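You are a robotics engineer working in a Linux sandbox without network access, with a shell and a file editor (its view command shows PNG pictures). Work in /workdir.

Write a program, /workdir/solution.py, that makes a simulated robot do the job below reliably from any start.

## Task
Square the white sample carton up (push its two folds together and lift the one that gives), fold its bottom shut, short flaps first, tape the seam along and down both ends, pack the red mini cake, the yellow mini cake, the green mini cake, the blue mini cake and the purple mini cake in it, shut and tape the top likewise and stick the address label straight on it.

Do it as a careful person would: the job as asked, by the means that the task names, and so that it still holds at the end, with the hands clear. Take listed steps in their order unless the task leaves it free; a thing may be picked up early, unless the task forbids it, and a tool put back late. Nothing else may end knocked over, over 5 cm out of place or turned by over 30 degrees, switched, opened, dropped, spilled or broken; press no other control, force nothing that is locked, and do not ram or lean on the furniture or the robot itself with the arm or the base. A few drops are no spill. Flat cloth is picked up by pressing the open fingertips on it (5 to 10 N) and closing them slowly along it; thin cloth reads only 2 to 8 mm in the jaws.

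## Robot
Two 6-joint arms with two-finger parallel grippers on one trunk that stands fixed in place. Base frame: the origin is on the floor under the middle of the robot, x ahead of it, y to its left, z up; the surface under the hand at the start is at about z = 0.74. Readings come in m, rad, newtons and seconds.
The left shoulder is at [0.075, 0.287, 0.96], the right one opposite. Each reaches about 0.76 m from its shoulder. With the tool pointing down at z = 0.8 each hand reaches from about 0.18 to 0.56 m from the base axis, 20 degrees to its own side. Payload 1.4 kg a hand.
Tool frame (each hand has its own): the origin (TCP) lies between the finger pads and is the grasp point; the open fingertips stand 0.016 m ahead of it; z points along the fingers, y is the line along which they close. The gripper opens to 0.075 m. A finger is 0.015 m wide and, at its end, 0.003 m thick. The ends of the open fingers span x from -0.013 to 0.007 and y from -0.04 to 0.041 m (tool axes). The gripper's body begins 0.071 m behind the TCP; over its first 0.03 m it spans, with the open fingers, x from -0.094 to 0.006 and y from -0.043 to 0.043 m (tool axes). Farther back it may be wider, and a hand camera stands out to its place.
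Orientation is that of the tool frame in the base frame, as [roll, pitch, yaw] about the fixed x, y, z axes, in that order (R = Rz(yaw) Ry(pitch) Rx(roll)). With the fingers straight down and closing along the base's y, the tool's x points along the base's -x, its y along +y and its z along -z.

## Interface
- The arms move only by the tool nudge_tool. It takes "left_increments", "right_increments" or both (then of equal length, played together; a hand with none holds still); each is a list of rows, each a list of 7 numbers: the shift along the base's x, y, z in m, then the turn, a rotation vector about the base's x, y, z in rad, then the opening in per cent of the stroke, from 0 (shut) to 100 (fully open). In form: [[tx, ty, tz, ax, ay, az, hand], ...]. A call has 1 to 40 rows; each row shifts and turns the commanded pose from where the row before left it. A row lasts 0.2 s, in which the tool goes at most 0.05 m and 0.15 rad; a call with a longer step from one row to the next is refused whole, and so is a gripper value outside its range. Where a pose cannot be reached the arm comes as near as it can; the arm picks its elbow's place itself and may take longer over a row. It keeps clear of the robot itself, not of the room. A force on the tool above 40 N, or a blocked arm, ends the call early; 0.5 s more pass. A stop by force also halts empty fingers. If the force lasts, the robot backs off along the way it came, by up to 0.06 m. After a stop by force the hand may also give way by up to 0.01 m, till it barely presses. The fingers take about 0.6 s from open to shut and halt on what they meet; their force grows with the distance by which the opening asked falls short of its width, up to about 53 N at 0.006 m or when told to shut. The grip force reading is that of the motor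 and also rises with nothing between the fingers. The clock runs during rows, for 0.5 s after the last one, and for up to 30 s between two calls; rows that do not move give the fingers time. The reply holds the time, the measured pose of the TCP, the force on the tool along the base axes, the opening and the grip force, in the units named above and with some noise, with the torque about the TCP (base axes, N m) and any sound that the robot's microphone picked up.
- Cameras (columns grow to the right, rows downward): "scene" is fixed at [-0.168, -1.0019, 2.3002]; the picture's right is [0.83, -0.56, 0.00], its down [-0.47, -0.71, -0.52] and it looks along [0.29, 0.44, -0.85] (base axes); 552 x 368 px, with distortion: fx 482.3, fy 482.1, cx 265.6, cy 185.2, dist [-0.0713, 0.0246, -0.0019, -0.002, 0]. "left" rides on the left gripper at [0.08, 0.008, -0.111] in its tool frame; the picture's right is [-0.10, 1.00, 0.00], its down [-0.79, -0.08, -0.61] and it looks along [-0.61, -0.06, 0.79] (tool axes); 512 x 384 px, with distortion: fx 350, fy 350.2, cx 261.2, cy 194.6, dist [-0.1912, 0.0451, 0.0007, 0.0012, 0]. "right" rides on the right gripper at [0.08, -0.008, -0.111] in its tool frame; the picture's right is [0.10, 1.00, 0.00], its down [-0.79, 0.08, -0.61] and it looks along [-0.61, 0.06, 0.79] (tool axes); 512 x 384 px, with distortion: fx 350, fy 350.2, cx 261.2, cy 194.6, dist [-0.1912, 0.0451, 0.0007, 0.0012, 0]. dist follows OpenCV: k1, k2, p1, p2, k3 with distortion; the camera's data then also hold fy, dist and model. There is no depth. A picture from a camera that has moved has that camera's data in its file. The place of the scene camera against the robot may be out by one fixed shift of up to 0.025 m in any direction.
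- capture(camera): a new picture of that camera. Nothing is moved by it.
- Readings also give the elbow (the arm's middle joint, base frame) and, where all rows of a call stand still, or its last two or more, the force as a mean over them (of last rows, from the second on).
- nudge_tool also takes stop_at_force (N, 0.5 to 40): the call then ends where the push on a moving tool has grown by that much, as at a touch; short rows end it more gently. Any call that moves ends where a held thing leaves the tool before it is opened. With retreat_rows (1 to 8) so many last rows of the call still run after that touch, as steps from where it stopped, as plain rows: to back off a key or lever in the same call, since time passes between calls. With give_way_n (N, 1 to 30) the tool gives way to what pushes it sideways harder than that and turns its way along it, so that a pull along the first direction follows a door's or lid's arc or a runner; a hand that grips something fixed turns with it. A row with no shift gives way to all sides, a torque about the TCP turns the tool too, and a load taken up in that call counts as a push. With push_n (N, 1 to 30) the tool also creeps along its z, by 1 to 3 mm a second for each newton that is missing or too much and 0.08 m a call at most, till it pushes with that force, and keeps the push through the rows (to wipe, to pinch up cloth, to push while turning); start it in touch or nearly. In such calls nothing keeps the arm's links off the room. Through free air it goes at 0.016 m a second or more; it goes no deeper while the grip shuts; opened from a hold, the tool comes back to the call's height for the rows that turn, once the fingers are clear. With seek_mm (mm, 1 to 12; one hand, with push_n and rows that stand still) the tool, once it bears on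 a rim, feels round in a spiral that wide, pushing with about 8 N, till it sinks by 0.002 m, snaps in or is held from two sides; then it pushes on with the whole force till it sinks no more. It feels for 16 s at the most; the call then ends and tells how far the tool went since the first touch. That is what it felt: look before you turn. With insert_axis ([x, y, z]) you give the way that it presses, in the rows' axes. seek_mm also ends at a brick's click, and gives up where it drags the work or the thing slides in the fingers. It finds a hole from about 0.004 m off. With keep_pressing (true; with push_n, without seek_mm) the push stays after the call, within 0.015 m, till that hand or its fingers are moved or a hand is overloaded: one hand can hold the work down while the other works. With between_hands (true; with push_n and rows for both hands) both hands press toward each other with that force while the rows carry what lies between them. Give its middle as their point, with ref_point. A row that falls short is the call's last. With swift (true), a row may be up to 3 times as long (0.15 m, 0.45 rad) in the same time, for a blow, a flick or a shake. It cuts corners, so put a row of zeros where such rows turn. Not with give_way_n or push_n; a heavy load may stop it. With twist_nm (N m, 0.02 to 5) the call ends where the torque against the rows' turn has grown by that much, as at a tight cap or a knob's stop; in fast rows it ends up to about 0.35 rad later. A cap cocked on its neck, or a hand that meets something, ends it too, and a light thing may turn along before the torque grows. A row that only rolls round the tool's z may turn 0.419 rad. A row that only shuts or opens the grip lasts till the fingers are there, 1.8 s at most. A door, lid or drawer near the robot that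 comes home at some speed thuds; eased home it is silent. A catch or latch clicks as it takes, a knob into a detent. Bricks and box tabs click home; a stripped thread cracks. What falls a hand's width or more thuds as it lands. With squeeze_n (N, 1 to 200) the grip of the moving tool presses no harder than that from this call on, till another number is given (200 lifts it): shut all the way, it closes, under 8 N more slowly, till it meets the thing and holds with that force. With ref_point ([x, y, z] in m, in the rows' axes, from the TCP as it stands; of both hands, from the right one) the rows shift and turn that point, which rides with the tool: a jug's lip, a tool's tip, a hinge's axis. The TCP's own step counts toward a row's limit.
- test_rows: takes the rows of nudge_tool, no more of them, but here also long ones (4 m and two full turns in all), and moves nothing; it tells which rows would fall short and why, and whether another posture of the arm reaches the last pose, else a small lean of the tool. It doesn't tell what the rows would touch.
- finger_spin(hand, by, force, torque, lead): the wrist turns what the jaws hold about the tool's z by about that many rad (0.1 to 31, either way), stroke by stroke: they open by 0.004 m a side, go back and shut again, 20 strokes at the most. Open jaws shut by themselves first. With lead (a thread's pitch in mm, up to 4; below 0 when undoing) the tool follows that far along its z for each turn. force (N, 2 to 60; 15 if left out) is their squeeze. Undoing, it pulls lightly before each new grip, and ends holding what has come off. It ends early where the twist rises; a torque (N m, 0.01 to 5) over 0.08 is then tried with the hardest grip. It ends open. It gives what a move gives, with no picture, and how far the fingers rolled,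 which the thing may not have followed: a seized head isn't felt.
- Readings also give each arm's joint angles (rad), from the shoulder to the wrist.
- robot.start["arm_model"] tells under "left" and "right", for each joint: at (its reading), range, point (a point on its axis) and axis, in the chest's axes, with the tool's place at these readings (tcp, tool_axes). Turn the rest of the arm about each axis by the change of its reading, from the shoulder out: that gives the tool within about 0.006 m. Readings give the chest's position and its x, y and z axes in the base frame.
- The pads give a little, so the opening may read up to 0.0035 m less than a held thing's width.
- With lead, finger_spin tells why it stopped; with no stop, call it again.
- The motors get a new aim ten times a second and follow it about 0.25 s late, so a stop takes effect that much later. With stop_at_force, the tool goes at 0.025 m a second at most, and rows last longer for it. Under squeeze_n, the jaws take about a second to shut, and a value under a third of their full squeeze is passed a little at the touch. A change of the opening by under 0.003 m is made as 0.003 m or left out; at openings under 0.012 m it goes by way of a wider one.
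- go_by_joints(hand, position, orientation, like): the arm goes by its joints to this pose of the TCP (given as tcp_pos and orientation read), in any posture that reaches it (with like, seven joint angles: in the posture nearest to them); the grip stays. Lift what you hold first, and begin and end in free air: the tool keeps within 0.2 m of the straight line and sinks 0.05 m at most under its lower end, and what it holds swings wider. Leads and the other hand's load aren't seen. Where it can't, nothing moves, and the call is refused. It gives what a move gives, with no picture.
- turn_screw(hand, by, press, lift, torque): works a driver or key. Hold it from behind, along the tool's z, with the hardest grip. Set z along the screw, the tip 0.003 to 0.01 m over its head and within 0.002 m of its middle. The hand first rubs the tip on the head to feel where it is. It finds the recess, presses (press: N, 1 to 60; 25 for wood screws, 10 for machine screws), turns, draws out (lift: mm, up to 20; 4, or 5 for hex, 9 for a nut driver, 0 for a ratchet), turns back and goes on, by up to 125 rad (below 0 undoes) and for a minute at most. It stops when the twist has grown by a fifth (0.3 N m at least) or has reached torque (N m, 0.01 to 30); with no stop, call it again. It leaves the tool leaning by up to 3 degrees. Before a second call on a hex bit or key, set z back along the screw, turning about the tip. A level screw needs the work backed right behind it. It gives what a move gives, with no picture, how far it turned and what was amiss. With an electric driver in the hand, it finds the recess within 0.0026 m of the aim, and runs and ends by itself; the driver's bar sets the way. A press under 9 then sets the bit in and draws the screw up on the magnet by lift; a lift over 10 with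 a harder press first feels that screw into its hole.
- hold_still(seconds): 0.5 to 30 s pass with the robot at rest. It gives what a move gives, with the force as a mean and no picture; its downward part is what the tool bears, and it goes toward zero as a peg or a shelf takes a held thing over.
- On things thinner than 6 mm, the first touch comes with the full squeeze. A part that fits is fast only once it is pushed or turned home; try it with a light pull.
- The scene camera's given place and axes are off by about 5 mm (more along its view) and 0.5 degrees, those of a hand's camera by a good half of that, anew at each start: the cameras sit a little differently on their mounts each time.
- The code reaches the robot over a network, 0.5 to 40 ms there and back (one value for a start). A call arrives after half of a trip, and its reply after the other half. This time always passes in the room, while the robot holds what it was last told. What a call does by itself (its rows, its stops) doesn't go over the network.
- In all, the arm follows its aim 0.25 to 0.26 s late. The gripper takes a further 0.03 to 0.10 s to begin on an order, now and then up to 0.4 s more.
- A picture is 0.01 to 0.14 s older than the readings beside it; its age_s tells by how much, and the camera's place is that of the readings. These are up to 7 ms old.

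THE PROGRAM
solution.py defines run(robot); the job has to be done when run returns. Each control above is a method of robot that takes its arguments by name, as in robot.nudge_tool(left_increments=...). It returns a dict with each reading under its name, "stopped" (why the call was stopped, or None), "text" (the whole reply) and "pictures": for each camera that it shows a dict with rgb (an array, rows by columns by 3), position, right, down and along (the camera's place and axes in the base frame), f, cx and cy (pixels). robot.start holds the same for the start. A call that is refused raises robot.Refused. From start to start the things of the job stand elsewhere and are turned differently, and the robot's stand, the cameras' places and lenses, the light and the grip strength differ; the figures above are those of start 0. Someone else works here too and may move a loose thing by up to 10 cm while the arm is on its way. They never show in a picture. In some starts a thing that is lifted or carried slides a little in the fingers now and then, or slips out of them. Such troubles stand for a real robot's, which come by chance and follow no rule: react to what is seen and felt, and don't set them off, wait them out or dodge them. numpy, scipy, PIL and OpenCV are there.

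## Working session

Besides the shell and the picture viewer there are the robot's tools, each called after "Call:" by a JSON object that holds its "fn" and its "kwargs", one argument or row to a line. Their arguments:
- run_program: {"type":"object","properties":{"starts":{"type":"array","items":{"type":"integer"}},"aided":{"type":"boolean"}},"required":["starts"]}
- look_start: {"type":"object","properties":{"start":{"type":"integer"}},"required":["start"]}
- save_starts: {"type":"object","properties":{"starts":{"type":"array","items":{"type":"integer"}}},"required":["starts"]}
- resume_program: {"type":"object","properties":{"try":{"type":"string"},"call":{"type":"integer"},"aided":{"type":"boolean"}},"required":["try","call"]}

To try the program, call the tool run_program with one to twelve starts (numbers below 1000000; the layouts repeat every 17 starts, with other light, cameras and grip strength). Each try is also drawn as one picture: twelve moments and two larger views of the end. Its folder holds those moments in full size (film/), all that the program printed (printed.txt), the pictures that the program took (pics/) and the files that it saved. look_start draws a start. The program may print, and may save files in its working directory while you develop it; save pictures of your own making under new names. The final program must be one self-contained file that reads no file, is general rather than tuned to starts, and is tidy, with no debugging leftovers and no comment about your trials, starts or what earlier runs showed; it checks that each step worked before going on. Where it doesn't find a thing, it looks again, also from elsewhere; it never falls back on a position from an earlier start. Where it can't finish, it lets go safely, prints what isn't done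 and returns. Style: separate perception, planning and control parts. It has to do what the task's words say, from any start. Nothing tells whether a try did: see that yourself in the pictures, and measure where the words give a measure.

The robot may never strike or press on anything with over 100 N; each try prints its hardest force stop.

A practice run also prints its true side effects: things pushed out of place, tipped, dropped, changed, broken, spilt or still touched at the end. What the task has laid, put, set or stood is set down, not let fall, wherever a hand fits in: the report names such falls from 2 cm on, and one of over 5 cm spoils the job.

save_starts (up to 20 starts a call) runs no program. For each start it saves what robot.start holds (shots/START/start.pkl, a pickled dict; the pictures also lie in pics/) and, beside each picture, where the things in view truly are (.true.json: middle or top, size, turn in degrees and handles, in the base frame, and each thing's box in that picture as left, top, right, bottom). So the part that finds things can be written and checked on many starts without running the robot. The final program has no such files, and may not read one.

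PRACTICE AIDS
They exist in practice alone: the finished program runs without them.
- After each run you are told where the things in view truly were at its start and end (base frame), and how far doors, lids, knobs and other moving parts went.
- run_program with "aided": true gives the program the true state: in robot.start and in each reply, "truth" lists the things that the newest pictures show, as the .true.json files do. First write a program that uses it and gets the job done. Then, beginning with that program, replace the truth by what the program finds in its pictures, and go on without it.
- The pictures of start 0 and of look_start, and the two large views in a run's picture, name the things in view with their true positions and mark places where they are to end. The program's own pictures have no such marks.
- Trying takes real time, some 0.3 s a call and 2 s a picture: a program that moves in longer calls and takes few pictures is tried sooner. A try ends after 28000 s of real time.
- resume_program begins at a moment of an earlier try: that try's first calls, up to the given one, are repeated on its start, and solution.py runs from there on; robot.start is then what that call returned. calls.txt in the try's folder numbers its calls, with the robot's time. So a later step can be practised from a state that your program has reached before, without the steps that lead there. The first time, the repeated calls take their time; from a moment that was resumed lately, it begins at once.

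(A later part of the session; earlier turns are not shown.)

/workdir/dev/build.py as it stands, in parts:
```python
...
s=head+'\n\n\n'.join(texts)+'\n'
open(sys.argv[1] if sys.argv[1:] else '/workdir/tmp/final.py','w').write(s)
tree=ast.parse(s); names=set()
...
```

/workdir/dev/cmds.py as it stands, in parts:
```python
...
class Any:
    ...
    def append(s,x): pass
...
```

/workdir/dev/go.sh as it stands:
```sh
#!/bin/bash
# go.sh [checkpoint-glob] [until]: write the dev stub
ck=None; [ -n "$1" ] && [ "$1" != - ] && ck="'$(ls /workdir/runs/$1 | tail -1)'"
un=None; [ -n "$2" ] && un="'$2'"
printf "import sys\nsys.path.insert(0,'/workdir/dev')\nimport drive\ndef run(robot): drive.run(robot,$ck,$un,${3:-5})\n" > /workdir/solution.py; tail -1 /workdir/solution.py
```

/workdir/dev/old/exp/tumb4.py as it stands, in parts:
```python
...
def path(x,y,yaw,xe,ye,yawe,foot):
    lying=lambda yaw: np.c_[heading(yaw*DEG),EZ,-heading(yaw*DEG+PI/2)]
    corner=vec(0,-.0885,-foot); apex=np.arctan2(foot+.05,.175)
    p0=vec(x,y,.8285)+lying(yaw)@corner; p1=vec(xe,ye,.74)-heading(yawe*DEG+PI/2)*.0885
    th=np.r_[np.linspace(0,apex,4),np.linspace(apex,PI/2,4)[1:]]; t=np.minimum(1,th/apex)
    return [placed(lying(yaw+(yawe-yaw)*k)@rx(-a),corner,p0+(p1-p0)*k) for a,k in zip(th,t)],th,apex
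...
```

```bash
cd /workdir; cat > dev/sheet.py <<'E'
"""sheet.py DIR out cols scale name...: contact sheet of pictures"""
import sys,cv2,numpy as np,glob,os
d,out,cols,sc=sys.argv[1],sys.argv[2],int(sys.argv[3]),float(sys.argv[4])
fs=[f for n in sys.argv[5:] for f in sorted(glob.glob('/workdir/runs/%s/%s*.png'%(d,n if '/' in n else 'pics/'+n)))]
W,H=int(512*sc),int(384*sc); ims=[]
for f in fs:
    im=cv2.resize(cv2.imread(f),(W,H),interpolation=cv2.INTER_AREA); cv2.putText(im,os.path.basename(f)[:-4],(3,14),0,.5,(255,0,255),1); ims.append(im)
ims+=[np.zeros((H,W,3),np.uint8)]*(-len(ims)%cols)
cv2.imwrite('/workdir/tmp/'+out,np.vstack([np.hstack(ims[k:k+cols]) for k in range(0,len(ims),cols)]))
E
dev/py sheet.py 098_start391 m.png 4 0.7 102 103 135 136 146 147 151 152 181 182 186 187 228 229 237 238; ls runs/098_start391/film; cat dev/drive.py; cat dev/btab.py dev/btrace.py
```

```text
00_0s.png
01_17s.png
02_40s.png
03_60s.png
04_81s.png
05_108s.png
06_136s.png
07_169s.png
08_203s.png
09_239s.png
10_300s.png
11_344s.png
"""dev driver: truth-backed finders, checkpoints, dry world"""
import glob, time, copy
import job as J
from job import *
from lab import Lab, log, pickle, os, sys, traceback
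from lab2 import true_carton
np.set_printoptions(precision=3,suppress=True,linewidth=200)
import worker as W
def relabel(c,guess):
    best=None
    for s in ((1,1,1),(1,-1,-1),(-1,1,-1),(-1,-1,1)):
        T=c.T@pose(R=np.diag(s).astype(float)); score=np.trace(T[:3,:3].T@guess.T[:3,:3])
        if best is None or score>best[0]: best=(score,Carton(T,{(e*s[2],a,d*s[a]):v for (e,a,d),v in c.flaps.items()},c.shear*s[2]))
    return best[1]
def truth_carton(truth):
    """frame with z toward the top end"""
    loc={'left':-EX,'right':EX,'front':EY,'back':-EY}
    shear=(90-truth.get('right wall',truth.get('left wall'))['now'])*DEG; best=None
    for sh in (shear,-shear):
        c=Carton(np.eye(4),None,sh); P=[];Q=[]
        for k,t in truth.items():
            w=k.split()
            if k=='carton': P.append(c.hinge(1,1,1)[:3,3]*vec(1,1,0)); Q.append(t['centre'])
            elif w[-1]=='flap':
                key=(1 if w[1]=='top' else -1,int(w[0] in('front','back')),int(loc[w[0]].sum())); P.append(c.hinge(*key)[:3,3]); Q.append(t['pivot']); c.flaps[key]=t['now']*DEG
            elif w[-1]=='wall': P.append(c.hinge(1,int(w[0]=='back'),int(loc[w[0]].sum()))[:3,3]*vec(1,1,0)); Q.append(t['centre'])
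        P,Q=np.array(P),np.array(Q); R,e=Rotation.align_vectors(Q-Q.mean(0),P-P.mean(0)); R=R.as_matrix(); c.T=pose(Q.mean(0)-R@P.mean(0),R)
        if best is None or e<best[0]: best=(e,c)
    return best[1],best[0]
def show(c):
    f=lambda e:' '.join('%d'%round(c.flaps[(e,)+k[1:]]/DEG) for k in (LEFT_FLAP,RIGHT_FLAP,NEAR_FLAP,FAR_FLAP))
    return 'at %s yaw %.1f z%s shear %.1f LRNF %s / %s'%(c.T[:3,3],azimuth(c.T[:3,0])/DEG,c.T[:3,2].round(2),c.shear/DEG,f(1),f(-1))
def err(t,x): return 'NONE' if x is None else '%.0f %.0f %.1f'%(*(x.middle-t.middle)[:2]*1000,difference(t.T,x.T)[5]/DEG*bool(x.TURN))
def cerr(t,c): return err(t,c)+' z%.0f sh%.1f fl '%((c.T-t.T)[2,3]*1000,(c.shear-t.shear)/DEG)+' '.join('%.0f'%((c.flaps[k]-t.flaps[k])/DEG) for k in SHORT_FLAPS+LONG_FLAPS)
NAMES=['survey','upend','bottom','turn',*COLOURS,'top','label']
def true_thing(lab,name,near):
    if name=='gun': t=lab.truth['red tape gun']; return Gun.lying_at(t['centre'],t['yaw']*DEG)
    if name=='feeder': t=lab.truth['address label']; return Feeder(pose(t['centre'],rz((t['yaw']+90)*DEG)))
    if name in COLOURS: return Cake(on_table(min(lab.cakes if lab.n>60 else lab.all_cakes.values(),key=lambda t:norm(t['centre']-near.middle))['centre']),name)
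    fresh={k:t for k,t in lab.truth.items() if t['n']>lab.n-2 or lab.n<60}
    c,e=truth_carton({**{k:t for k,t in lab.truth.items() if 'wall' in k and not any('wall' in f for f in fresh)},**fresh})
    for k,t in lab.truth.items():
        w=k.split()
        if w[-1]=='flap': c.flaps[(1 if w[1]=='top' else -1,int(w[0] in('front','back')),1 if w[0] in('right','front') else -1)]=t['now']*DEG
    return relabel(c,near)
class Stop(Exception): pass
class DevJob(Job):
    stage=0; troubles=0; limit=99
    def true(s,name,near):
        try: return true_thing(s.arms.robot,name,near)
        except Exception: return None
    def keep(s,kind,**k):
        a=s.arms; pickle.dump(dict(kind=kind,views=k.pop('views',None) or [e.view for e in s.seen],n=a.robot.n,arms=[a.spheres(h,a.where(h)) for h in SIDE],things=dict(s.things),**k),open('see_%03d_%s.pkl'%(a.robot.n,kind),'wb'))
    def survey(s):
        def cal(views):
            m=calibrate(views); s.views=views; log('MISFIT %.2f'%m[1]); return m
        W.calibrate=cal; super().survey(); true={k:s.true(k,s.things[k]) for k in SOUGHT}
        s.keep('things',views=s.__dict__.pop('views'),true={**s.things,**true})
        log('FOUND',*['%s %s [%s]'%(k,s.things[k].middle[:2].round(2),true[k] and err(true[k],s.things[k])) for k in SOUGHT])
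    def see_carton(s,*g,**k):
        guesses=g or s.guesses or [s.carton]; before=dict(s.things); c=super().see_carton(*g,**k); t=s.true('carton',c)
        log('SEE',s.arms.robot.n,sys._getframe(1).f_code.co_name,show(c),'off',err(guesses[0],c),'like %.2f'%likeness(c,s.seen),'ERR',t and cerr(t,c))
        for n in ('gun',*COLOURS):
            if s.things.get(n) is not before.get(n): log('MOVED',n,err(before[n],s.things[n]))
        s.keep('carton',expected=guesses[0],guesses=guesses,true=t or c)
        if not k: checkpoint(s)
        return c
    def still_there(s,name,hand,*a,**k):
        e=s.things[name]
        try: return super().still_there(name,hand,*a,**k)
        finally:
            x=s.things.get(name); t=s.true(name,x or e); log('THING',s.arms.robot.n,name,'off',err(e,x),'like %.2f'%likeness(x or e,s.seen),'ERR',t and err(t,x)); s.keep(name if name not in COLOURS else 'cake',expected=e,true=t or x)
    def sight_gun(s):
        g=None
        try: g=super().sight_gun(); return g
        finally:
            G=Gun(s.arms.where('right')@inv(TAPING_GRIP)); c=s.carton; t=s.true('carton',c); tg=dict(s.arms.robot.truth.get('red tape gun',{})); s.keep('sight',expected=G,true=t,gun=tg)
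            from gtrue import true_gun
            N=g is not None and GunNose(s.arms.where('right')@inv(g))
            log('SIGHT',s.arms.robot.n,N and (inv(G.T)@N.T)[:3,3]*1000,N and 'like %.2f'%likeness(N,s.seen,.3),'true',tg and t and (inv(G.T)@c.T@inv(t.T)@true_gun(G.T,tg))[:3,3]*1000,'gap %.3f'%np.ptp(c.gap))
    def hold_long_flaps(s):
        try: super().hold_long_flaps()
        finally: log('HOLD %.1f'%(1000*(s.arms.where('left')-s.arms.aimed('left'))[2,3]))
    def tape(s,grip):
        a=s.arms; old=a.track; out=[]
        def tr(legs,*x,**k):
            old(legs,*x,**k); st=legs[0]['right'][0]
            if norm(st.wrench[:3])>3: out.append('%d'%(1000*(tf(a.where('right'),st.at)-tf(st.T,st.at))@unit(st.wrench[:3])))
        a.track=tr
        try: super().tape(grip)
        finally: a.__dict__.pop('track',0); log('BEYOND',*out)
    def look_inside(s,*a):
        ev=super().look_inside(*a); c=s.carton; s.keep('inside',expected=c,true=c)
        log('INSIDE',s.arms.robot.n,a,'fit %.2f'%edge_fit(c,ev)); return ev
    def lift(s,hand,name,*a):
        if name=='gun': log('STAYS %.2f'%likeness(s.things[name],s.seen,.05)); s.keep('near',expected=s.things[name],true=s.things[name])
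        log('LIFT',s.arms.robot.n,hand,name,'width %.4f'%s.arms.width(hand)); super().lift(hand,name,*a)
    def check_seat(s,a,b,g):
        log('SEAT',s.arms.robot.n,g is TAPING_GRIP,a.sum(),b.sum(),'%.2f'%((a!=b).sum()/max(1,a.sum()))); super().check_seat(a,b,g)
    def is_taped(s):
        if not s.carton.shut: return False
        a=taped_share(s.carton,s.seen,-.115,.115),taped_depth(s.carton,s.seen,-1); r=super().is_taped()
        log('TAPE %.2f %.3f'%a,'%.3f'%taped_depth(s.carton,s.seen,1),r); s.keep('tape',expected=s.carton,true=s.carton); return r
    def recover(s):
        log('RECOVER',s.arms.robot.n)
        try: super().recover()
        except Exception: log(traceback.format_exc()); raise
    def attempt(s,step,tries=6):
        def f():
            try: step()
            except (Failure,s.arms.robot.Refused) as e:
                log('TROUBLE',s.arms.robot.n,e,'<',*[x.name+':%d'%x.lineno for x in traceback.extract_tb(e.__traceback__)[1:]]); s.arms.robot.capture(camera='scene'); s.troubles+=1
                if s.troubles>s.limit: raise Stop
                raise
        return super().attempt(f,tries)
def checkpoint(job):
    a=job.arms; lab=a.robot; d={k:v for k,v in a.__dict__.items() if k not in('robot','reading','track')}
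    for f in glob.glob('ck_%03d_*'%lab.n): os.remove(f)
    pickle.dump(dict(arms=d,job={k:v for k,v in job.__dict__.items() if k not in('arms','things','seen','troubles','limit')},n=lab.n,truth=lab.truth,cakes=lab.cakes,all_cakes=lab.all_cakes,
        reading={k:v for k,v in a.reading.items() if k!='pictures'}),open('ck_%03d_%s.pkl'%(lab.n,(NAMES+['end'])[job.stage]),'wb'))
def load_checkpoint(job,lab,f):
    d=pickle.load(open(f,'rb')); job.arms.__dict__.update(d["arms"]); job.arms.reading=d['reading']; job.things=job.arms.things; job.__dict__.update(d['job'])
    lab.n,lab.truth,lab.cakes,lab.all_cakes=d['n'],d['truth'],d['cakes'],d['all_cakes']
def run(robot,ck=None,until=None,limit=5):
    lab=Lab(robot); t0=time.time()
    if ck:
        class S: start=pickle.load(open(ck,'rb'))['reading']
        job=DevJob(S); job.arms.robot=lab; load_checkpoint(job,lab,ck); job.look(SIDE)
    else: job=DevJob(lab)
    job.limit=limit; steps=job.steps(); last=NAMES.index(until)+1 if until else len(steps)
    try:
        while job.stage<last and job.attempt(steps[job.stage][1]):
            log('DONE',lab.n,NAMES[job.stage],'t=%.0f real=%.0f cpu=%.0f'%(job.arms.reading['time'],time.time()-t0,time.process_time())); job.stage+=1; checkpoint(job)
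        if job.stage==len(steps): job.attempt(job.return_gun,3); job.park(*SIDE)
        print('reached',(NAMES+['end'])[job.stage])
    except Exception as e:
        isinstance(e,Stop) or log(traceback.format_exc()); print('FAILED',lab.n,NAMES[min(job.stage,10)],repr(e))
"""btab.py RUN_S...: buckle attempts: heights over felt table"""
from drive import *
from rec import load, rundir
for run in sys.argv[1:]:
    try:
        cks=sorted(glob.glob(rundir(run)+'/ck_[0-9]*.pkl') or glob.glob('/workdir/runs/*_start%s/ck_051*.pkl'%run.split('_')[1])); M=pickle.load(open(cks[0],'rb'))['arms']['model']
    except Exception as e: print(run,'skip'); continue
    tr={}; seq=[]; out=[]
    def flush():
        if len(seq)>3:
            k=min(range(min(4,len(seq))),key=lambda i:seq[i][2][2]+100*(seq[i][2][0]<302)); l0,r0=seq[k][1][2],seq[k][2][2]
            print(run,seq[0][0],'felt %.1f %.1f |'%(l0,r0),' '.join('%.0f,%.0f/%.0f,%.1f%s'%(L[0],L[2]-l0,R[0],R[2]-r0,'(%.0f)'%a if a>2.5 else '') for n,L,R,a in seq[k+1:][-7:]))
        seq.clear()
    for n,name,kw,r in load(run):
        tr.update({t['name'].replace('white sample ','').replace('carton ',''):t for t in r.get('truth',[])})
        if name!='nudge_tool' or 'carton' not in tr: continue
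        c=tr['carton']; F=inv(on_table(c['centre'],c['yaw']*DEG)); T={h:F@M[h].true_pose(np.delete(r[h+'_joint angles'],2)) for h in SIDE}; p={h:tf(T[h],TIP)*1000 for h in SIDE}
        ang=tr.get('left wall',tr.get('right wall'))['now']
        if ang>80: break
        ok=p['left'][0]<-100 and p['left'][2]<12 and p['right'][2]<70 and r['right_grip_width']<.002 and abs(T['right'][0,2]+.42)<.2 and abs(T['right'][1,2])<.15
        if ok or seq: seq.append((n,p['left'],p['right'],ang))
        if not ok: flush()
    flush()
"""btrace.py RUN_S [v]: buckle attempts: tips in the true flat carton's frame"""
from drive import *
from rec import load, rundir
H='left' if 'l' in sys.argv else 'right'
for run in [a for a in sys.argv[1:] if len(a)>1]:
    cks=sorted(glob.glob(rundir(run)+'/ck_[0-9]*.pkl') or glob.glob('/workdir/runs/*_start%s/ck_051*.pkl'%run.split('_')[1])); M=pickle.load(open(cks[0],'rb'))['arms']['model']; tr={}; rows=[]; on=False
    for n,name,kw,r in load(run):
        tr.update({t['name'].replace('white sample ','').replace('carton ',''):t for t in r.get('truth',[])})
        if name!='nudge_tool' or 'carton' not in tr: continue
        c=tr['carton']; F=inv(on_table(c['centre'],c['yaw']*DEG)); T={h:F@M[h].true_pose(np.delete(r[h+'_joint angles'],2)) for h in SIDE}; p={h:tf(T[h],TIP)*1000 for h in SIDE}
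        ang=tr.get('left wall',tr.get('right wall'))['now']
        if ang>80: break
        ok=p['left'][0]<-100 and p['left'][2]<12 and p['right'][2]<70 and r['right_grip_width']<.002 and abs(T['right'][0,2]+.42)<.2 and abs(T['right'][1,2])<.15
        if ok or on:
            if 'v' in sys.argv: print(n,'L %.1f %.1f %.1f R %.1f %.1f %.1f'%(*p['left'],*p['right']),'tilt %.1f %.1f'%(np.arcsin(-T['right'][0,2])/DEG,np.arcsin(T['right'][1,2])/DEG),'c',c['centre'],c['yaw'],'a',ang,'F',(F[:3,:3]@r['right_contact_force']).round())
            else: rows.append('%s%.0f/%.1f%s'%('' if on else '\n%s %d: '%(run,n),p[H][0],p[H][2],'(%.0f)'%ang if ang>2.5 else ''))
            on=ok
        else: on=False
    print(*rows,end='')
```

View /workdir/tmp/m.png

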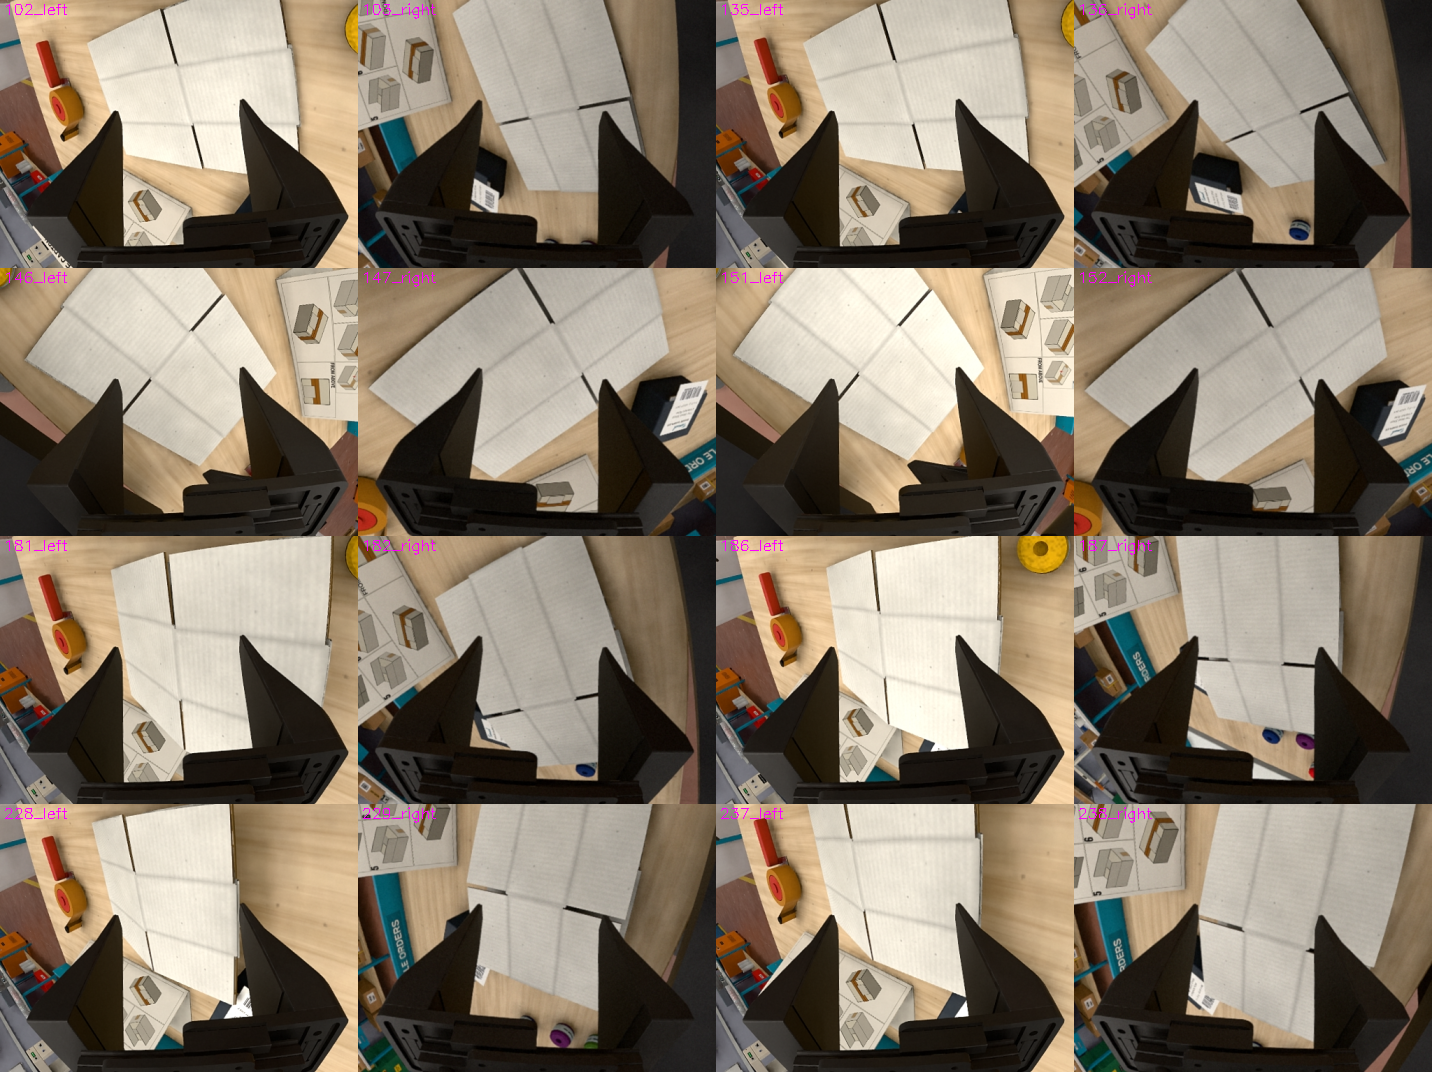

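```bash
cd /workdir; mkdir -p dev/old/v097; cp dev/{geometry,things,views,finders,planning,search,plans,control,mover,worker,job}.py dev/old/v097/; cd dev; ./go.sh - upend; cat rec.py | head -50; sed -n 1,200p things.py
```

```text
def run(robot): drive.run(robot,None,'upend',5)
import pickle, numpy as np, os
class Rec:
    """dev wrapper: records all calls"""
    def __init__(s,robot):
        s.r=robot; s.start=robot.start; s.Refused=robot.Refused; s.n=0
        s.f=open('rec.pkl','wb'); s.dump('start',{},robot.start)
    def dump(s,name,kw,r):
        pickle.dump((s.n,name,kw,r),s.f); s.f.flush()
    def __getattr__(s,name):
        def f(**kw):
            s.n+=1
            r=getattr(s.r,name)(**kw); s.dump(name,kw,r); return r
        return f
def rundir(run):
    import glob
    run=str(run); a,_,b=run.partition('_')
    return sorted(glob.glob(f'/workdir/runs/{int(a):03d}_'+(f'start{b}' if b else '*')))[0]
def load(run):
    out=[]
    with open(rundir(run)+'/rec.pkl','rb') as f:
        while True:
            try: out.append(pickle.load(f))
            except (EOFError,pickle.UnpicklingError): break
    return out
from geometry import *


# =====================================================================================
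# Shapes, and the things that are made of them
# =====================================================================================
def balls(a, b, radius, count):
    """A row of spheres (x, y, z, radius) from a to b."""
    return np.c_[np.linspace(a, b, count), np.full(count, radius)]


def carried(T, spheres):
    return np.c_[tf(T, spheres[:, :3]), spheres[:, 3]]


@functools.lru_cache(None)
def box_edges(*half):
    pieces = []
    for axis, a, b in itertools.product(range(3), (-1, 1), (-1, 1)):
        marks = [np.roll([place, a, b], axis) * half for place in np.linspace(-1, 1, round(half[axis] / 0.014) + 1)]
        pieces += zip(marks, marks[1:])
    return np.array(pieces)


class Block:
    """A box-shaped solid, given by its range along each axis of a frame."""

    def __init__(self, T, x, y, z, colour=None):
        self.T, self.colour = T @ pose((sum(x) / 2, sum(y) / 2, sum(z) / 2)), colour
        self.half = np.abs([x[1] - x[0], y[1] - y[0], z[1] - z[0]]) / 2

    def local(self, points):
        return (points - self.T[:3, 3]) @ self.T[:3, :3]

    def outside(self, local):
        return np.abs(local) - self.half

    def distance(self, points):
        outside = self.outside(self.local(points))
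        return np.sqrt((np.maximum(outside, 0) ** 2).sum(-1)) + np.minimum(outside.max(-1), 0)

    def crossings(self, eye, rays):
        middle, half = -eye[:, None] / rays, self.half[:, None] / np.abs(rays)
        return (middle - half).max(0), (middle + half).min(0)

    def hit(self, eye, rays):
        """After how many of its lengths each ray from the eye meets the solid."""
        first, last = self.crossings(self.local(eye), self.T[:3, :3].T @ rays.T + 1e-12)
        return np.where((first < last) & (first > 0), first, np.inf)

    def edges(self):
        """Pieces of the edges, by (piece, end, xyz)."""
        return tf(self.T, box_edges(*self.half.round(5)))


class Film(Block):
    """A thin cover that hides the edges under it and shows none of its own."""

    def edges(self):
        return np.zeros((0, 2, 3))


class Drum(Block):
    """A cylinder about the z axis of a frame."""

    def __init__(self, T, radius, z, colour=None):
        super().__init__(T, (-radius, radius), (-radius, radius), z, colour)

    def outside(self, local):
        return np.stack([np.hypot(local[..., 0], local[..., 1]), np.abs(local[..., 2])], -1) - self.half[1:]

    def crossings(self, eye, rays):
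        first, last = super().crossings(eye, rays)
        square = rays[0] ** 2 + rays[1] ** 2
        middle = -eye[:2] @ rays[:2] / square
        half = np.sqrt(np.maximum(middle ** 2 + (self.half[0] ** 2 - eye[:2] @ eye[:2]) / square, 0))
        return np.maximum(first, middle - half), np.minimum(last, middle + half)

    def edges(self):
        rim = np.array([[heading(k * PI / 7), heading((k + 1) * PI / 7)] for k in range(14)])
        return tf(self.T, np.concatenate([rim + EZ, rim - EZ]) * self.half)


class Solid(list):
    """Blocks that stand fixed."""

    def blocks(self):
        return self


TABLE = Solid([Block(np.eye(4), (-2, 2), (-2, 2), (0, TABLE_Z))])
TRUNK = Solid([Block(np.eye(4), (-0.3, 0.163), (-0.44, 0.44), (0.7, 0.863)), Block(np.eye(4), (-0.1, 0.04), (-0.055, 0.055), (0.8, 2))])


# ---- the things of the job ----------------------------------------------------------
LENGTH, WIDTH, HEIGHT, FLAP, CARD = 0.2435, 0.1735, 0.101, 0.086, 0.0035
SHORT_HEIGHT = HEIGHT - 2 * CARD
END, TOP, FLOOR = (LENGTH + CARD) / 2, (HEIGHT + CARD) / 2, (CARD - SHORT_HEIGHT) / 2
LEFT_FLAP, RIGHT_FLAP, NEAR_FLAP, FAR_FLAP = (1, 0, -1), (1, 0, 1), (1, 1, -1), (1, 1, 1)
LONG_FLAPS, SHORT_FLAPS = (NEAR_FLAP, FAR_FLAP), (LEFT_FLAP, RIGHT_FLAP)
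FLAT = 88 * DEG
COLOURS = ("red", "yellow", "green", "blue", "purple")


class Thing:
    """Something on the table. Its blocks keep the arms away; its solids say how it looks.
    SIZE is its extent about its MIDDLE, and TURN how far it has to be turned either way to look for it."""
    MIDDLE, SIZE, TURN = vec(0, 0, 0), 0.1, PI

    def __init__(self, T):
        self.T = T

    @property
    def middle(self):
        return tf(self.T, self.MIDDLE)

    def at(self, x, y, z):
        return tf(self.T, (x, y, z))

    def moved_to(self, T):
        twin = copy.copy(self)
        twin.T = T
        return twin


class Carton(Thing):
    """The carton's frame lies in its middle, x along the seam and z through the end that is being worked on.
    Flaps are named (end, axis, side); their angles count inward from the wall. Shear is what it lacks of being square."""
    SIZE, TURN = 0.25, 80 * DEG

    def __init__(self, T, flaps=None, shear=0.0):
        super().__init__(T)
        self.shear = shear
        self.flaps = dict(flaps or {(end, axis, side): 0.0 for end in (1, -1) for axis in (0, 1) for side in (1, -1)})

    def folded(self, flaps):
        return Carton(self.T, {**self.flaps, **flaps}, self.shear)

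    def closed(self, angle=PI / 2):
        """The carton with level short flaps and the long ones at the angle."""
        return self.folded({key: angle if key in LONG_FLAPS else PI / 2 for key in LONG_FLAPS + SHORT_FLAPS})

    def sheared(self, shear):
        """The carton with another shear; a lying one keeps the wall under it in place."""
        return lying_carton(*footing(self), shear, self.flaps) if self.lies else Carton(self.T, self.flaps, shear)

    @property
    def lies(self):
        return abs(self.T[2, 2]) < 0.5

    @property
    def shut(self):
        return min(self.flaps[key] for key in LONG_FLAPS) > 75 * DEG

    @property
    def gapes(self):
        """Whether the opening is square and the long flaps lean well away from it."""
        return max(self.flaps[key] for key in LONG_FLAPS) < -12 * DEG and abs(self.shear) < 5 * DEG

    @property
    def gap(self):
        """Where the free edges of the long flaps stand, across the seam."""
        return [key[2] * (WIDTH / 2 - FLAP * np.sin(self.flaps[key])) for key in LONG_FLAPS]

    @property
    def traps_short_flaps(self):
        return min(self.flaps[key] for key in SHORT_FLAPS) > 68 * DEG and self.flaps[FAR_FLAP] > 28 * DEG

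    def other_end(self):
        """The same carton with its frame turned to the other end."""
        flaps = {(-end, axis, -side if axis else side): angle for (end, axis, side), angle in self.flaps.items()}
        return Carton(self.T @ pose(R=rx(PI)), flaps, -self.shear)

    def hinge(self, end, axis, side):
        """Frame on a flap's crease: x outward, z along the wall toward the flap."""
        skew = rz(-self.shear)
        if axis:
            middle, outward = skew[:, 1] * WIDTH / 2 * side + end * HEIGHT / 2 * EZ, side * EY
        else:
            middle, outward = EX * LENGTH / 2 * side + end * SHORT_HEIGHT / 2 * EZ, side * skew[:, 0]
        return self.T @ pose(middle, frame(end * EZ, x=outward))

    def flap(self, key, angle=None):
        """The crease's frame, turned inward with its flap."""
        return self.hinge(*key) @ pose(R=ry(-(self.flaps[key] if angle is None else angle)))

    def blocks(self, without=(), without_walls=(), trim=0.0):
        blocks = []
        for key in self.flaps:
            half, height = (WIDTH, LENGTH)[key[1]] / 2 - trim, (SHORT_HEIGHT, HEIGHT)[key[1]]
            if key[0] == 1 and key not in without_walls:
                blocks.append(Block(self.hinge(*key), (-CARD / 2, CARD / 2), (-half, half), (-height, 0), "white"))
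            if key not in without:
                blocks.append(Block(self.flap(key), (-CARD / 2, CARD / 2), (2 * trim - half, half - 2 * trim), (trim, FLAP), "white"))
        return blocks

    def solids(self):
        tape = [Film(self.T, (-END, END), (-0.012, 0.012), (TOP, TOP + 0.002), "tape")] if self.shut else []
        return self.blocks(trim=0.002) + tape
```

Call:
{"fn": "run_program", "kwargs": {
  "starts": [391],
  "aided": true
}}

```text
start 391: the program ran to its end; ended at 346 s after 209 calls; force stops 0; side effects: none; picture: runs/099_start391/film.png
truly, at the start (base frame, m): white sample carton middle [0.352, -0.234, 0.742], turned -110.0 degrees; mini cake middle [0.302, 0.277, 0.76], turned -38.0 degrees; white sample carton inside top [0.311, -0.218, 0.828], turned -110.0 degrees; mini cake middle [0.262, 0.041, 0.76], turned -45.0 degrees; mini cake middle [0.376, -0.052, 0.76], turned 84.0 degrees; mini cake middle [0.437, 0.163, 0.76], turned -39.0 degrees; mini cake middle [0.333, 0.132, 0.76], turned -127.0 degrees; address label middle [0.555, -0.042, 0.815], turned -113.0 degrees; white sample carton left wall middle [0.365, -0.201, 0.749], turned to 2.0 degrees (shut 90.0, open 0.0); white sample carton left bottom flap middle [0.28, -0.17, 0.749], turned to 0.0 degrees (shut 90.0, open 0.0); white sample carton front bottom flap middle [0.264, -0.201, 0.742], turned to 0.0 degrees (shut 90.0, open 0.0); white sample carton left top flap middle [0.449, -0.232, 0.749], turned to 0.0 degrees (shut 90.0, open 0.0); white sample carton front top flap middle [0.44, -0.267, 0.742], turned to 0.0 degrees (shut 90.0, open 0.0); white sample carton back wall middle [0.293, -0.393, 0.752], turned to 178.0 degrees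 (shut 90.0, open 0.0); white sample carton back bottom flap middle [0.205, -0.36, 0.752], turned to 0.0 degrees (shut 90.0, open 0.0); label feeder middle [0.579, -0.052, 0.777], turned -113.0 degrees
truly, at the end (base frame, m): white sample carton middle [0.381, -0.148, 0.742], turned -79.0 degrees; mini cake middle [0.302, 0.277, 0.76], turned -38.0 degrees; white sample carton inside top [0.337, -0.157, 0.828], turned -79.0 degrees; mini cake middle [0.262, 0.041, 0.76], turned -45.0 degrees; mini cake middle [0.247, 0.121, 0.76], turned 114.0 degrees; mini cake middle [0.333, 0.132, 0.76], turned -127.0 degrees; address label middle [0.555, -0.042, 0.815], turned -113.0 degrees; white sample carton back bottom flap middle [0.304, -0.241, 0.898], turned to 0.0 degrees (shut 90.0, open 0.0); white sample carton back wall middle [0.396, -0.222, 0.898], turned to 116.6 degrees (shut 90.0, open 0.0); white sample carton right bottom flap middle [0.324, -0.322, 0.819], turned to -0.0 degrees (shut 90.0, open 0.0); white sample carton left wall middle [0.365, -0.066, 0.821], turned to 63.4 degrees (shut 90.0, open 0.0); white sample carton left bottom flap middle [0.276, -0.083, 0.821], turned to 0.0 degrees (shut 90.0, open 0.0); white sample carton right wall middle [0.412, -0.305, 0.819], turned to 63.4 degrees (shut 90.0, open 0.0); white sample carton left top flap middle [0.453, -0.048, 0.821], turned to -1.4 degrees (shut 90.0, open 0.0); white sample carton back top flap middle [0.488, -0.204, 0.898], turned to 0.0 degrees (shut 90.0, open 0.0); white sample carton right top flap middle [0.5, -0.287, 0.819], turned to -0.0 degrees (shut 90.0, open 0.0)
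truly, parts that move: white sample carton left wall turns from 90 (shut) to 0 (open) degrees: 2 at the start, 2 to 135 on the way, 63.4 at the end; white sample carton left bottom flap turns from 90 (shut) to 0 (open) degrees: 0 at the start, 0 to 0 on the way, 0 at the end; white sample carton front bottom flap turns from 90 (shut) to 0 (open) degrees: 0 at the start, 0 to 0.2 on the way, 0.2 at the end; white sample carton left top flap turns from 90 (shut) to 0 (open) degrees: 0 at the start, -1.5 to 0 on the way, -1.4 at the end; white sample carton front top flap turns from 90 (shut) to 0 (open) degrees: 0 at the start, 0 to 0.9 on the way, 0.9 at the end; white sample carton back wall turns from 90 (shut) to 0 (open) degrees: 178 at the start, 45 to 178 on the way, 116.6 at the end; white sample carton back bottom flap turns from 90 (shut) to 0 (open) degrees: 0 at the start, 0 to 0 on the way, 0 at the end; white sample carton right wall turns from 90 (shut) to 0 (open) degrees: 2 at the start, 2 to 135 on the way, 63.4 at the end
Trouble: the carton is not square.
Trouble: the carton is not square.
Trouble: the carton is not square.
Trouble: the carton is not square.
Trouble: the carton is not square.
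FAILED 209 upend Stop()
```

```bash
cd /workdir; cp tmp/final_097.py solution.py; ls runs/099_start391; cat runs/099_start391/log.txt | cut -c1-260; cd dev; ./py btrace.py 99_391 v
```

```text
calls.txt
ck_051_upend.pkl
ck_074_upend.pkl
ck_082_upend.pkl
ck_086_upend.pkl
ck_108_upend.pkl
ck_116_upend.pkl
ck_124_upend.pkl
ck_132_upend.pkl
ck_148_upend.pkl
ck_163_upend.pkl
ck_178_upend.pkl
ck_193_upend.pkl
ck_208_upend.pkl
film
film.png
log.txt
pics
printed.txt
rec.pkl
see_051_things.pkl
see_054_cake.pkl
see_074_carton.pkl
see_082_carton.pkl
see_086_carton.pkl
see_108_carton.pkl
see_116_carton.pkl
see_124_carton.pkl
see_132_carton.pkl
see_148_carton.pkl
see_163_carton.pkl
see_178_carton.pkl
see_193_carton.pkl
see_208_carton.pkl
solution.py
MISFIT 0.31
FOUND gun [ 0.4  -0.65] [5 7 0.9] carton [ 0.33 -0.31] [5 3 0.1] feeder [ 0.57 -0.05] [1 4 0.1] red [0.3  0.28] [1 1 0.0] yellow [0.26 0.04] [1 3 0.0] green [ 0.38 -0.05] [1 4 0.0] blue [0.44 0.17] [-1 3 0.0] purple [0.33 0.13] [0 3 0.0]
DONE 51 survey t=42 real=79 cpu=34
THING 54 green off -2 -2 0.0 like 0.95 ERR -1 2 0.0
LIFT 59 left green width 0.0540
SEE 74 drag at [ 0.367 -0.243  0.747] yaw -82.3 z[-0.99 -0.13  0.  ] shear 86.7 LRNF 0 0 0 0 / 0 0 0 0 off -8 -8 -2.3 like 0.99 ERR 4 3 0.7 z-0 sh-1.3 fl 0 0 0 0
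SEE 82 drag at [ 0.374 -0.237  0.747] yaw -80.4 z[-0.99 -0.17  0.  ] shear 86.7 LRNF 0 0 0 0 / 0 0 0 0 off -1 -2 -0.4 like 1.00 ERR 4 3 0.3 z-0 sh-1.3 fl 0 0 0 0
SEE 86 make_room at [ 0.374 -0.237  0.747] yaw -80.8 z[-0.99 -0.16  0.  ] shear 86.7 LRNF 0 0 0 0 / 0 0 0 0 off 0 0 -0.4 like 0.99 ERR 4 3 -0.1 z-0 sh-1.3 fl 0 0 0 0
SEE 108 lean_over at [ 0.365 -0.165  0.828] yaw -81.5 z[-0.99 -0.15  0.  ] shear -4.0 LRNF 0 -2 0 0 / 0 0 0 0 off 5 -13 -0.8 like 1.00 ERR 2 -3 0.6 z-0 sh-3.5 fl 0 -2 0 0
SEE 116 drag at [ 0.387 -0.231  0.826] yaw -79.4 z[-0.98 -0.18  0.  ] shear -13.3 LRNF -8 2 8 8 / 0 0 0 0 off 7 -21 20.6 like 0.97 ERR 7 -42 1.7 z3 sh-34.0 fl -8 2 8 8
SEE 124 drag at [ 0.407 -0.254  0.82 ] yaw -77.8 z[-0.98 -0.21  0.  ] shear -25.3 LRNF 0 -8 4 0 / 0 0 0 0 off 7 -24 12.2 like 0.97 ERR 17 -66 0.4 z-1 sh-49.8 fl 0 -8 4 0
SEE 132 drag at [ 0.404 -0.258  0.818] yaw -77.8 z[-0.98 -0.21  0.  ] shear -28.0 LRNF 0 8 4 0 / 0 0 0 0 off 4 -8 12.2 like 0.97 ERR 16 -73 1.0 z-2 sh-54.6 fl 0 8 4 0
TROUBLE 132 the carton is not square < upend:193 square:156 confirm:21
RECOVER 133
SEE 148 recover at [ 0.405 -0.259  0.819] yaw -78.5 z[-0.98 -0.2   0.  ] shear -26.7 LRNF 0 4 6 0 / 0 0 0 0 off 0 -1 -0.8 like 0.91 ERR 16 -74 0.3 z-1 sh-53.3 fl 0 4 6 0
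TROUBLE 148 the carton is not square < upend:191 square:156 confirm:21
RECOVER 149
SEE 163 recover at [ 0.405 -0.258  0.819] yaw -78.2 z[-0.98 -0.21  0.  ] shear -26.7 LRNF 0 4 8 0 / 0 0 0 0 off 0 1 0.4 like 0.91 ERR 16 -73 0.7 z-1 sh-53.3 fl 0 4 8 0
TROUBLE 163 the carton is not square < upend:191 square:156 confirm:21
RECOVER 164
SEE 178 recover at [ 0.405 -0.258  0.819] yaw -78.2 z[-0.98 -0.21  0.  ] shear -26.7 LRNF 0 4 8 0 / 0 0 0 0 off 0 0 -0.0 like 0.91 ERR 16 -73 0.7 z-1 sh-53.3 fl 0 4 8 0
TROUBLE 178 the carton is not square < upend:191 square:156 confirm:21
RECOVER 179
SEE 193 recover at [ 0.405 -0.258  0.819] yaw -78.5 z[-0.98 -0.2   0.  ] shear -26.7 LRNF -4 4 6 0 / 0 0 0 0 off 0 0 -0.4 like 0.92 ERR 16 -73 0.4 z-1 sh-53.3 fl -4 4 6 0
TROUBLE 193 the carton is not square < upend:191 square:156 confirm:21
RECOVER 194
SEE 208 recover at [ 0.405 -0.258  0.819] yaw -78.2 z[-0.98 -0.21  0.  ] shear -26.7 LRNF -4 4 4 0 / 0 0 0 0 off 0 0 0.4 like 0.92 ERR 16 -73 0.7 z-1 sh-53.3 fl -4 4 4 0
TROUBLE 208 the carton is not square < upend:191 square:156 confirm:21
89 L -127.8 2.2 8.8 R 308.0 5.7 6.7 tilt 25.2 -0.1 c [0.356, -0.156, 0.742] -81.0 a 2.0 F [-4. -5.  2.]
90 L -128.0 3.2 9.2 R 308.1 5.7 6.7 tilt 25.2 -0.1 c [0.356, -0.156, 0.742] -81.0 a 2.0 F [-2. -3.  0.]
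91 L -128.7 0.8 -1.6 R 310.5 7.9 -2.3 tilt 24.7 0.3 c [0.356, -0.156, 0.742] -81.0 a 2.0 F [-1. -2.  5.]
92 L -124.6 -0.3 -2.1 R 287.9 1.5 1.6 tilt 25.8 -0.7 c [0.356, -0.151, 0.742] -81.0 a 2.0 F [ 9.  7. -2.]
93 L -124.6 -0.3 -2.1 R 288.1 5.0 5.8 tilt 25.4 -0.5 c [0.356, -0.151, 0.742] -81.0 a 2.0 F [ 8.  6. -3.]
94 L -120.0 -1.3 0.5 R 285.4 5.9 8.1 tilt 26.0 -0.2 c [0.357, -0.15, 0.742] -81.0 a 2.3 F [17.  6. -2.]
95 L -118.6 -0.4 1.5 R 281.2 7.3 7.5 tilt 26.3 0.3 c [0.358, -0.151, 0.742] -81.0 a 2.0 F [22. -1. -0.]
96 L -118.4 0.1 2.1 R 281.6 8.5 8.4 tilt 26.2 0.5 c [0.358, -0.151, 0.742] -81.0 a 2.3 F [22.  2. -2.]
97 L -117.4 0.5 2.2 R 281.9 4.0 20.6 tilt 25.7 2.6 c [0.361, -0.15, 0.742] -79.0 a 6.5 F [20. -3.  0.]
98 L -120.0 0.7 0.9 R 257.8 2.9 92.2 tilt 25.0 3.1 c [0.363, -0.152, 0.742] -79.0 a 32.4 F [14.  0.  5.]
```

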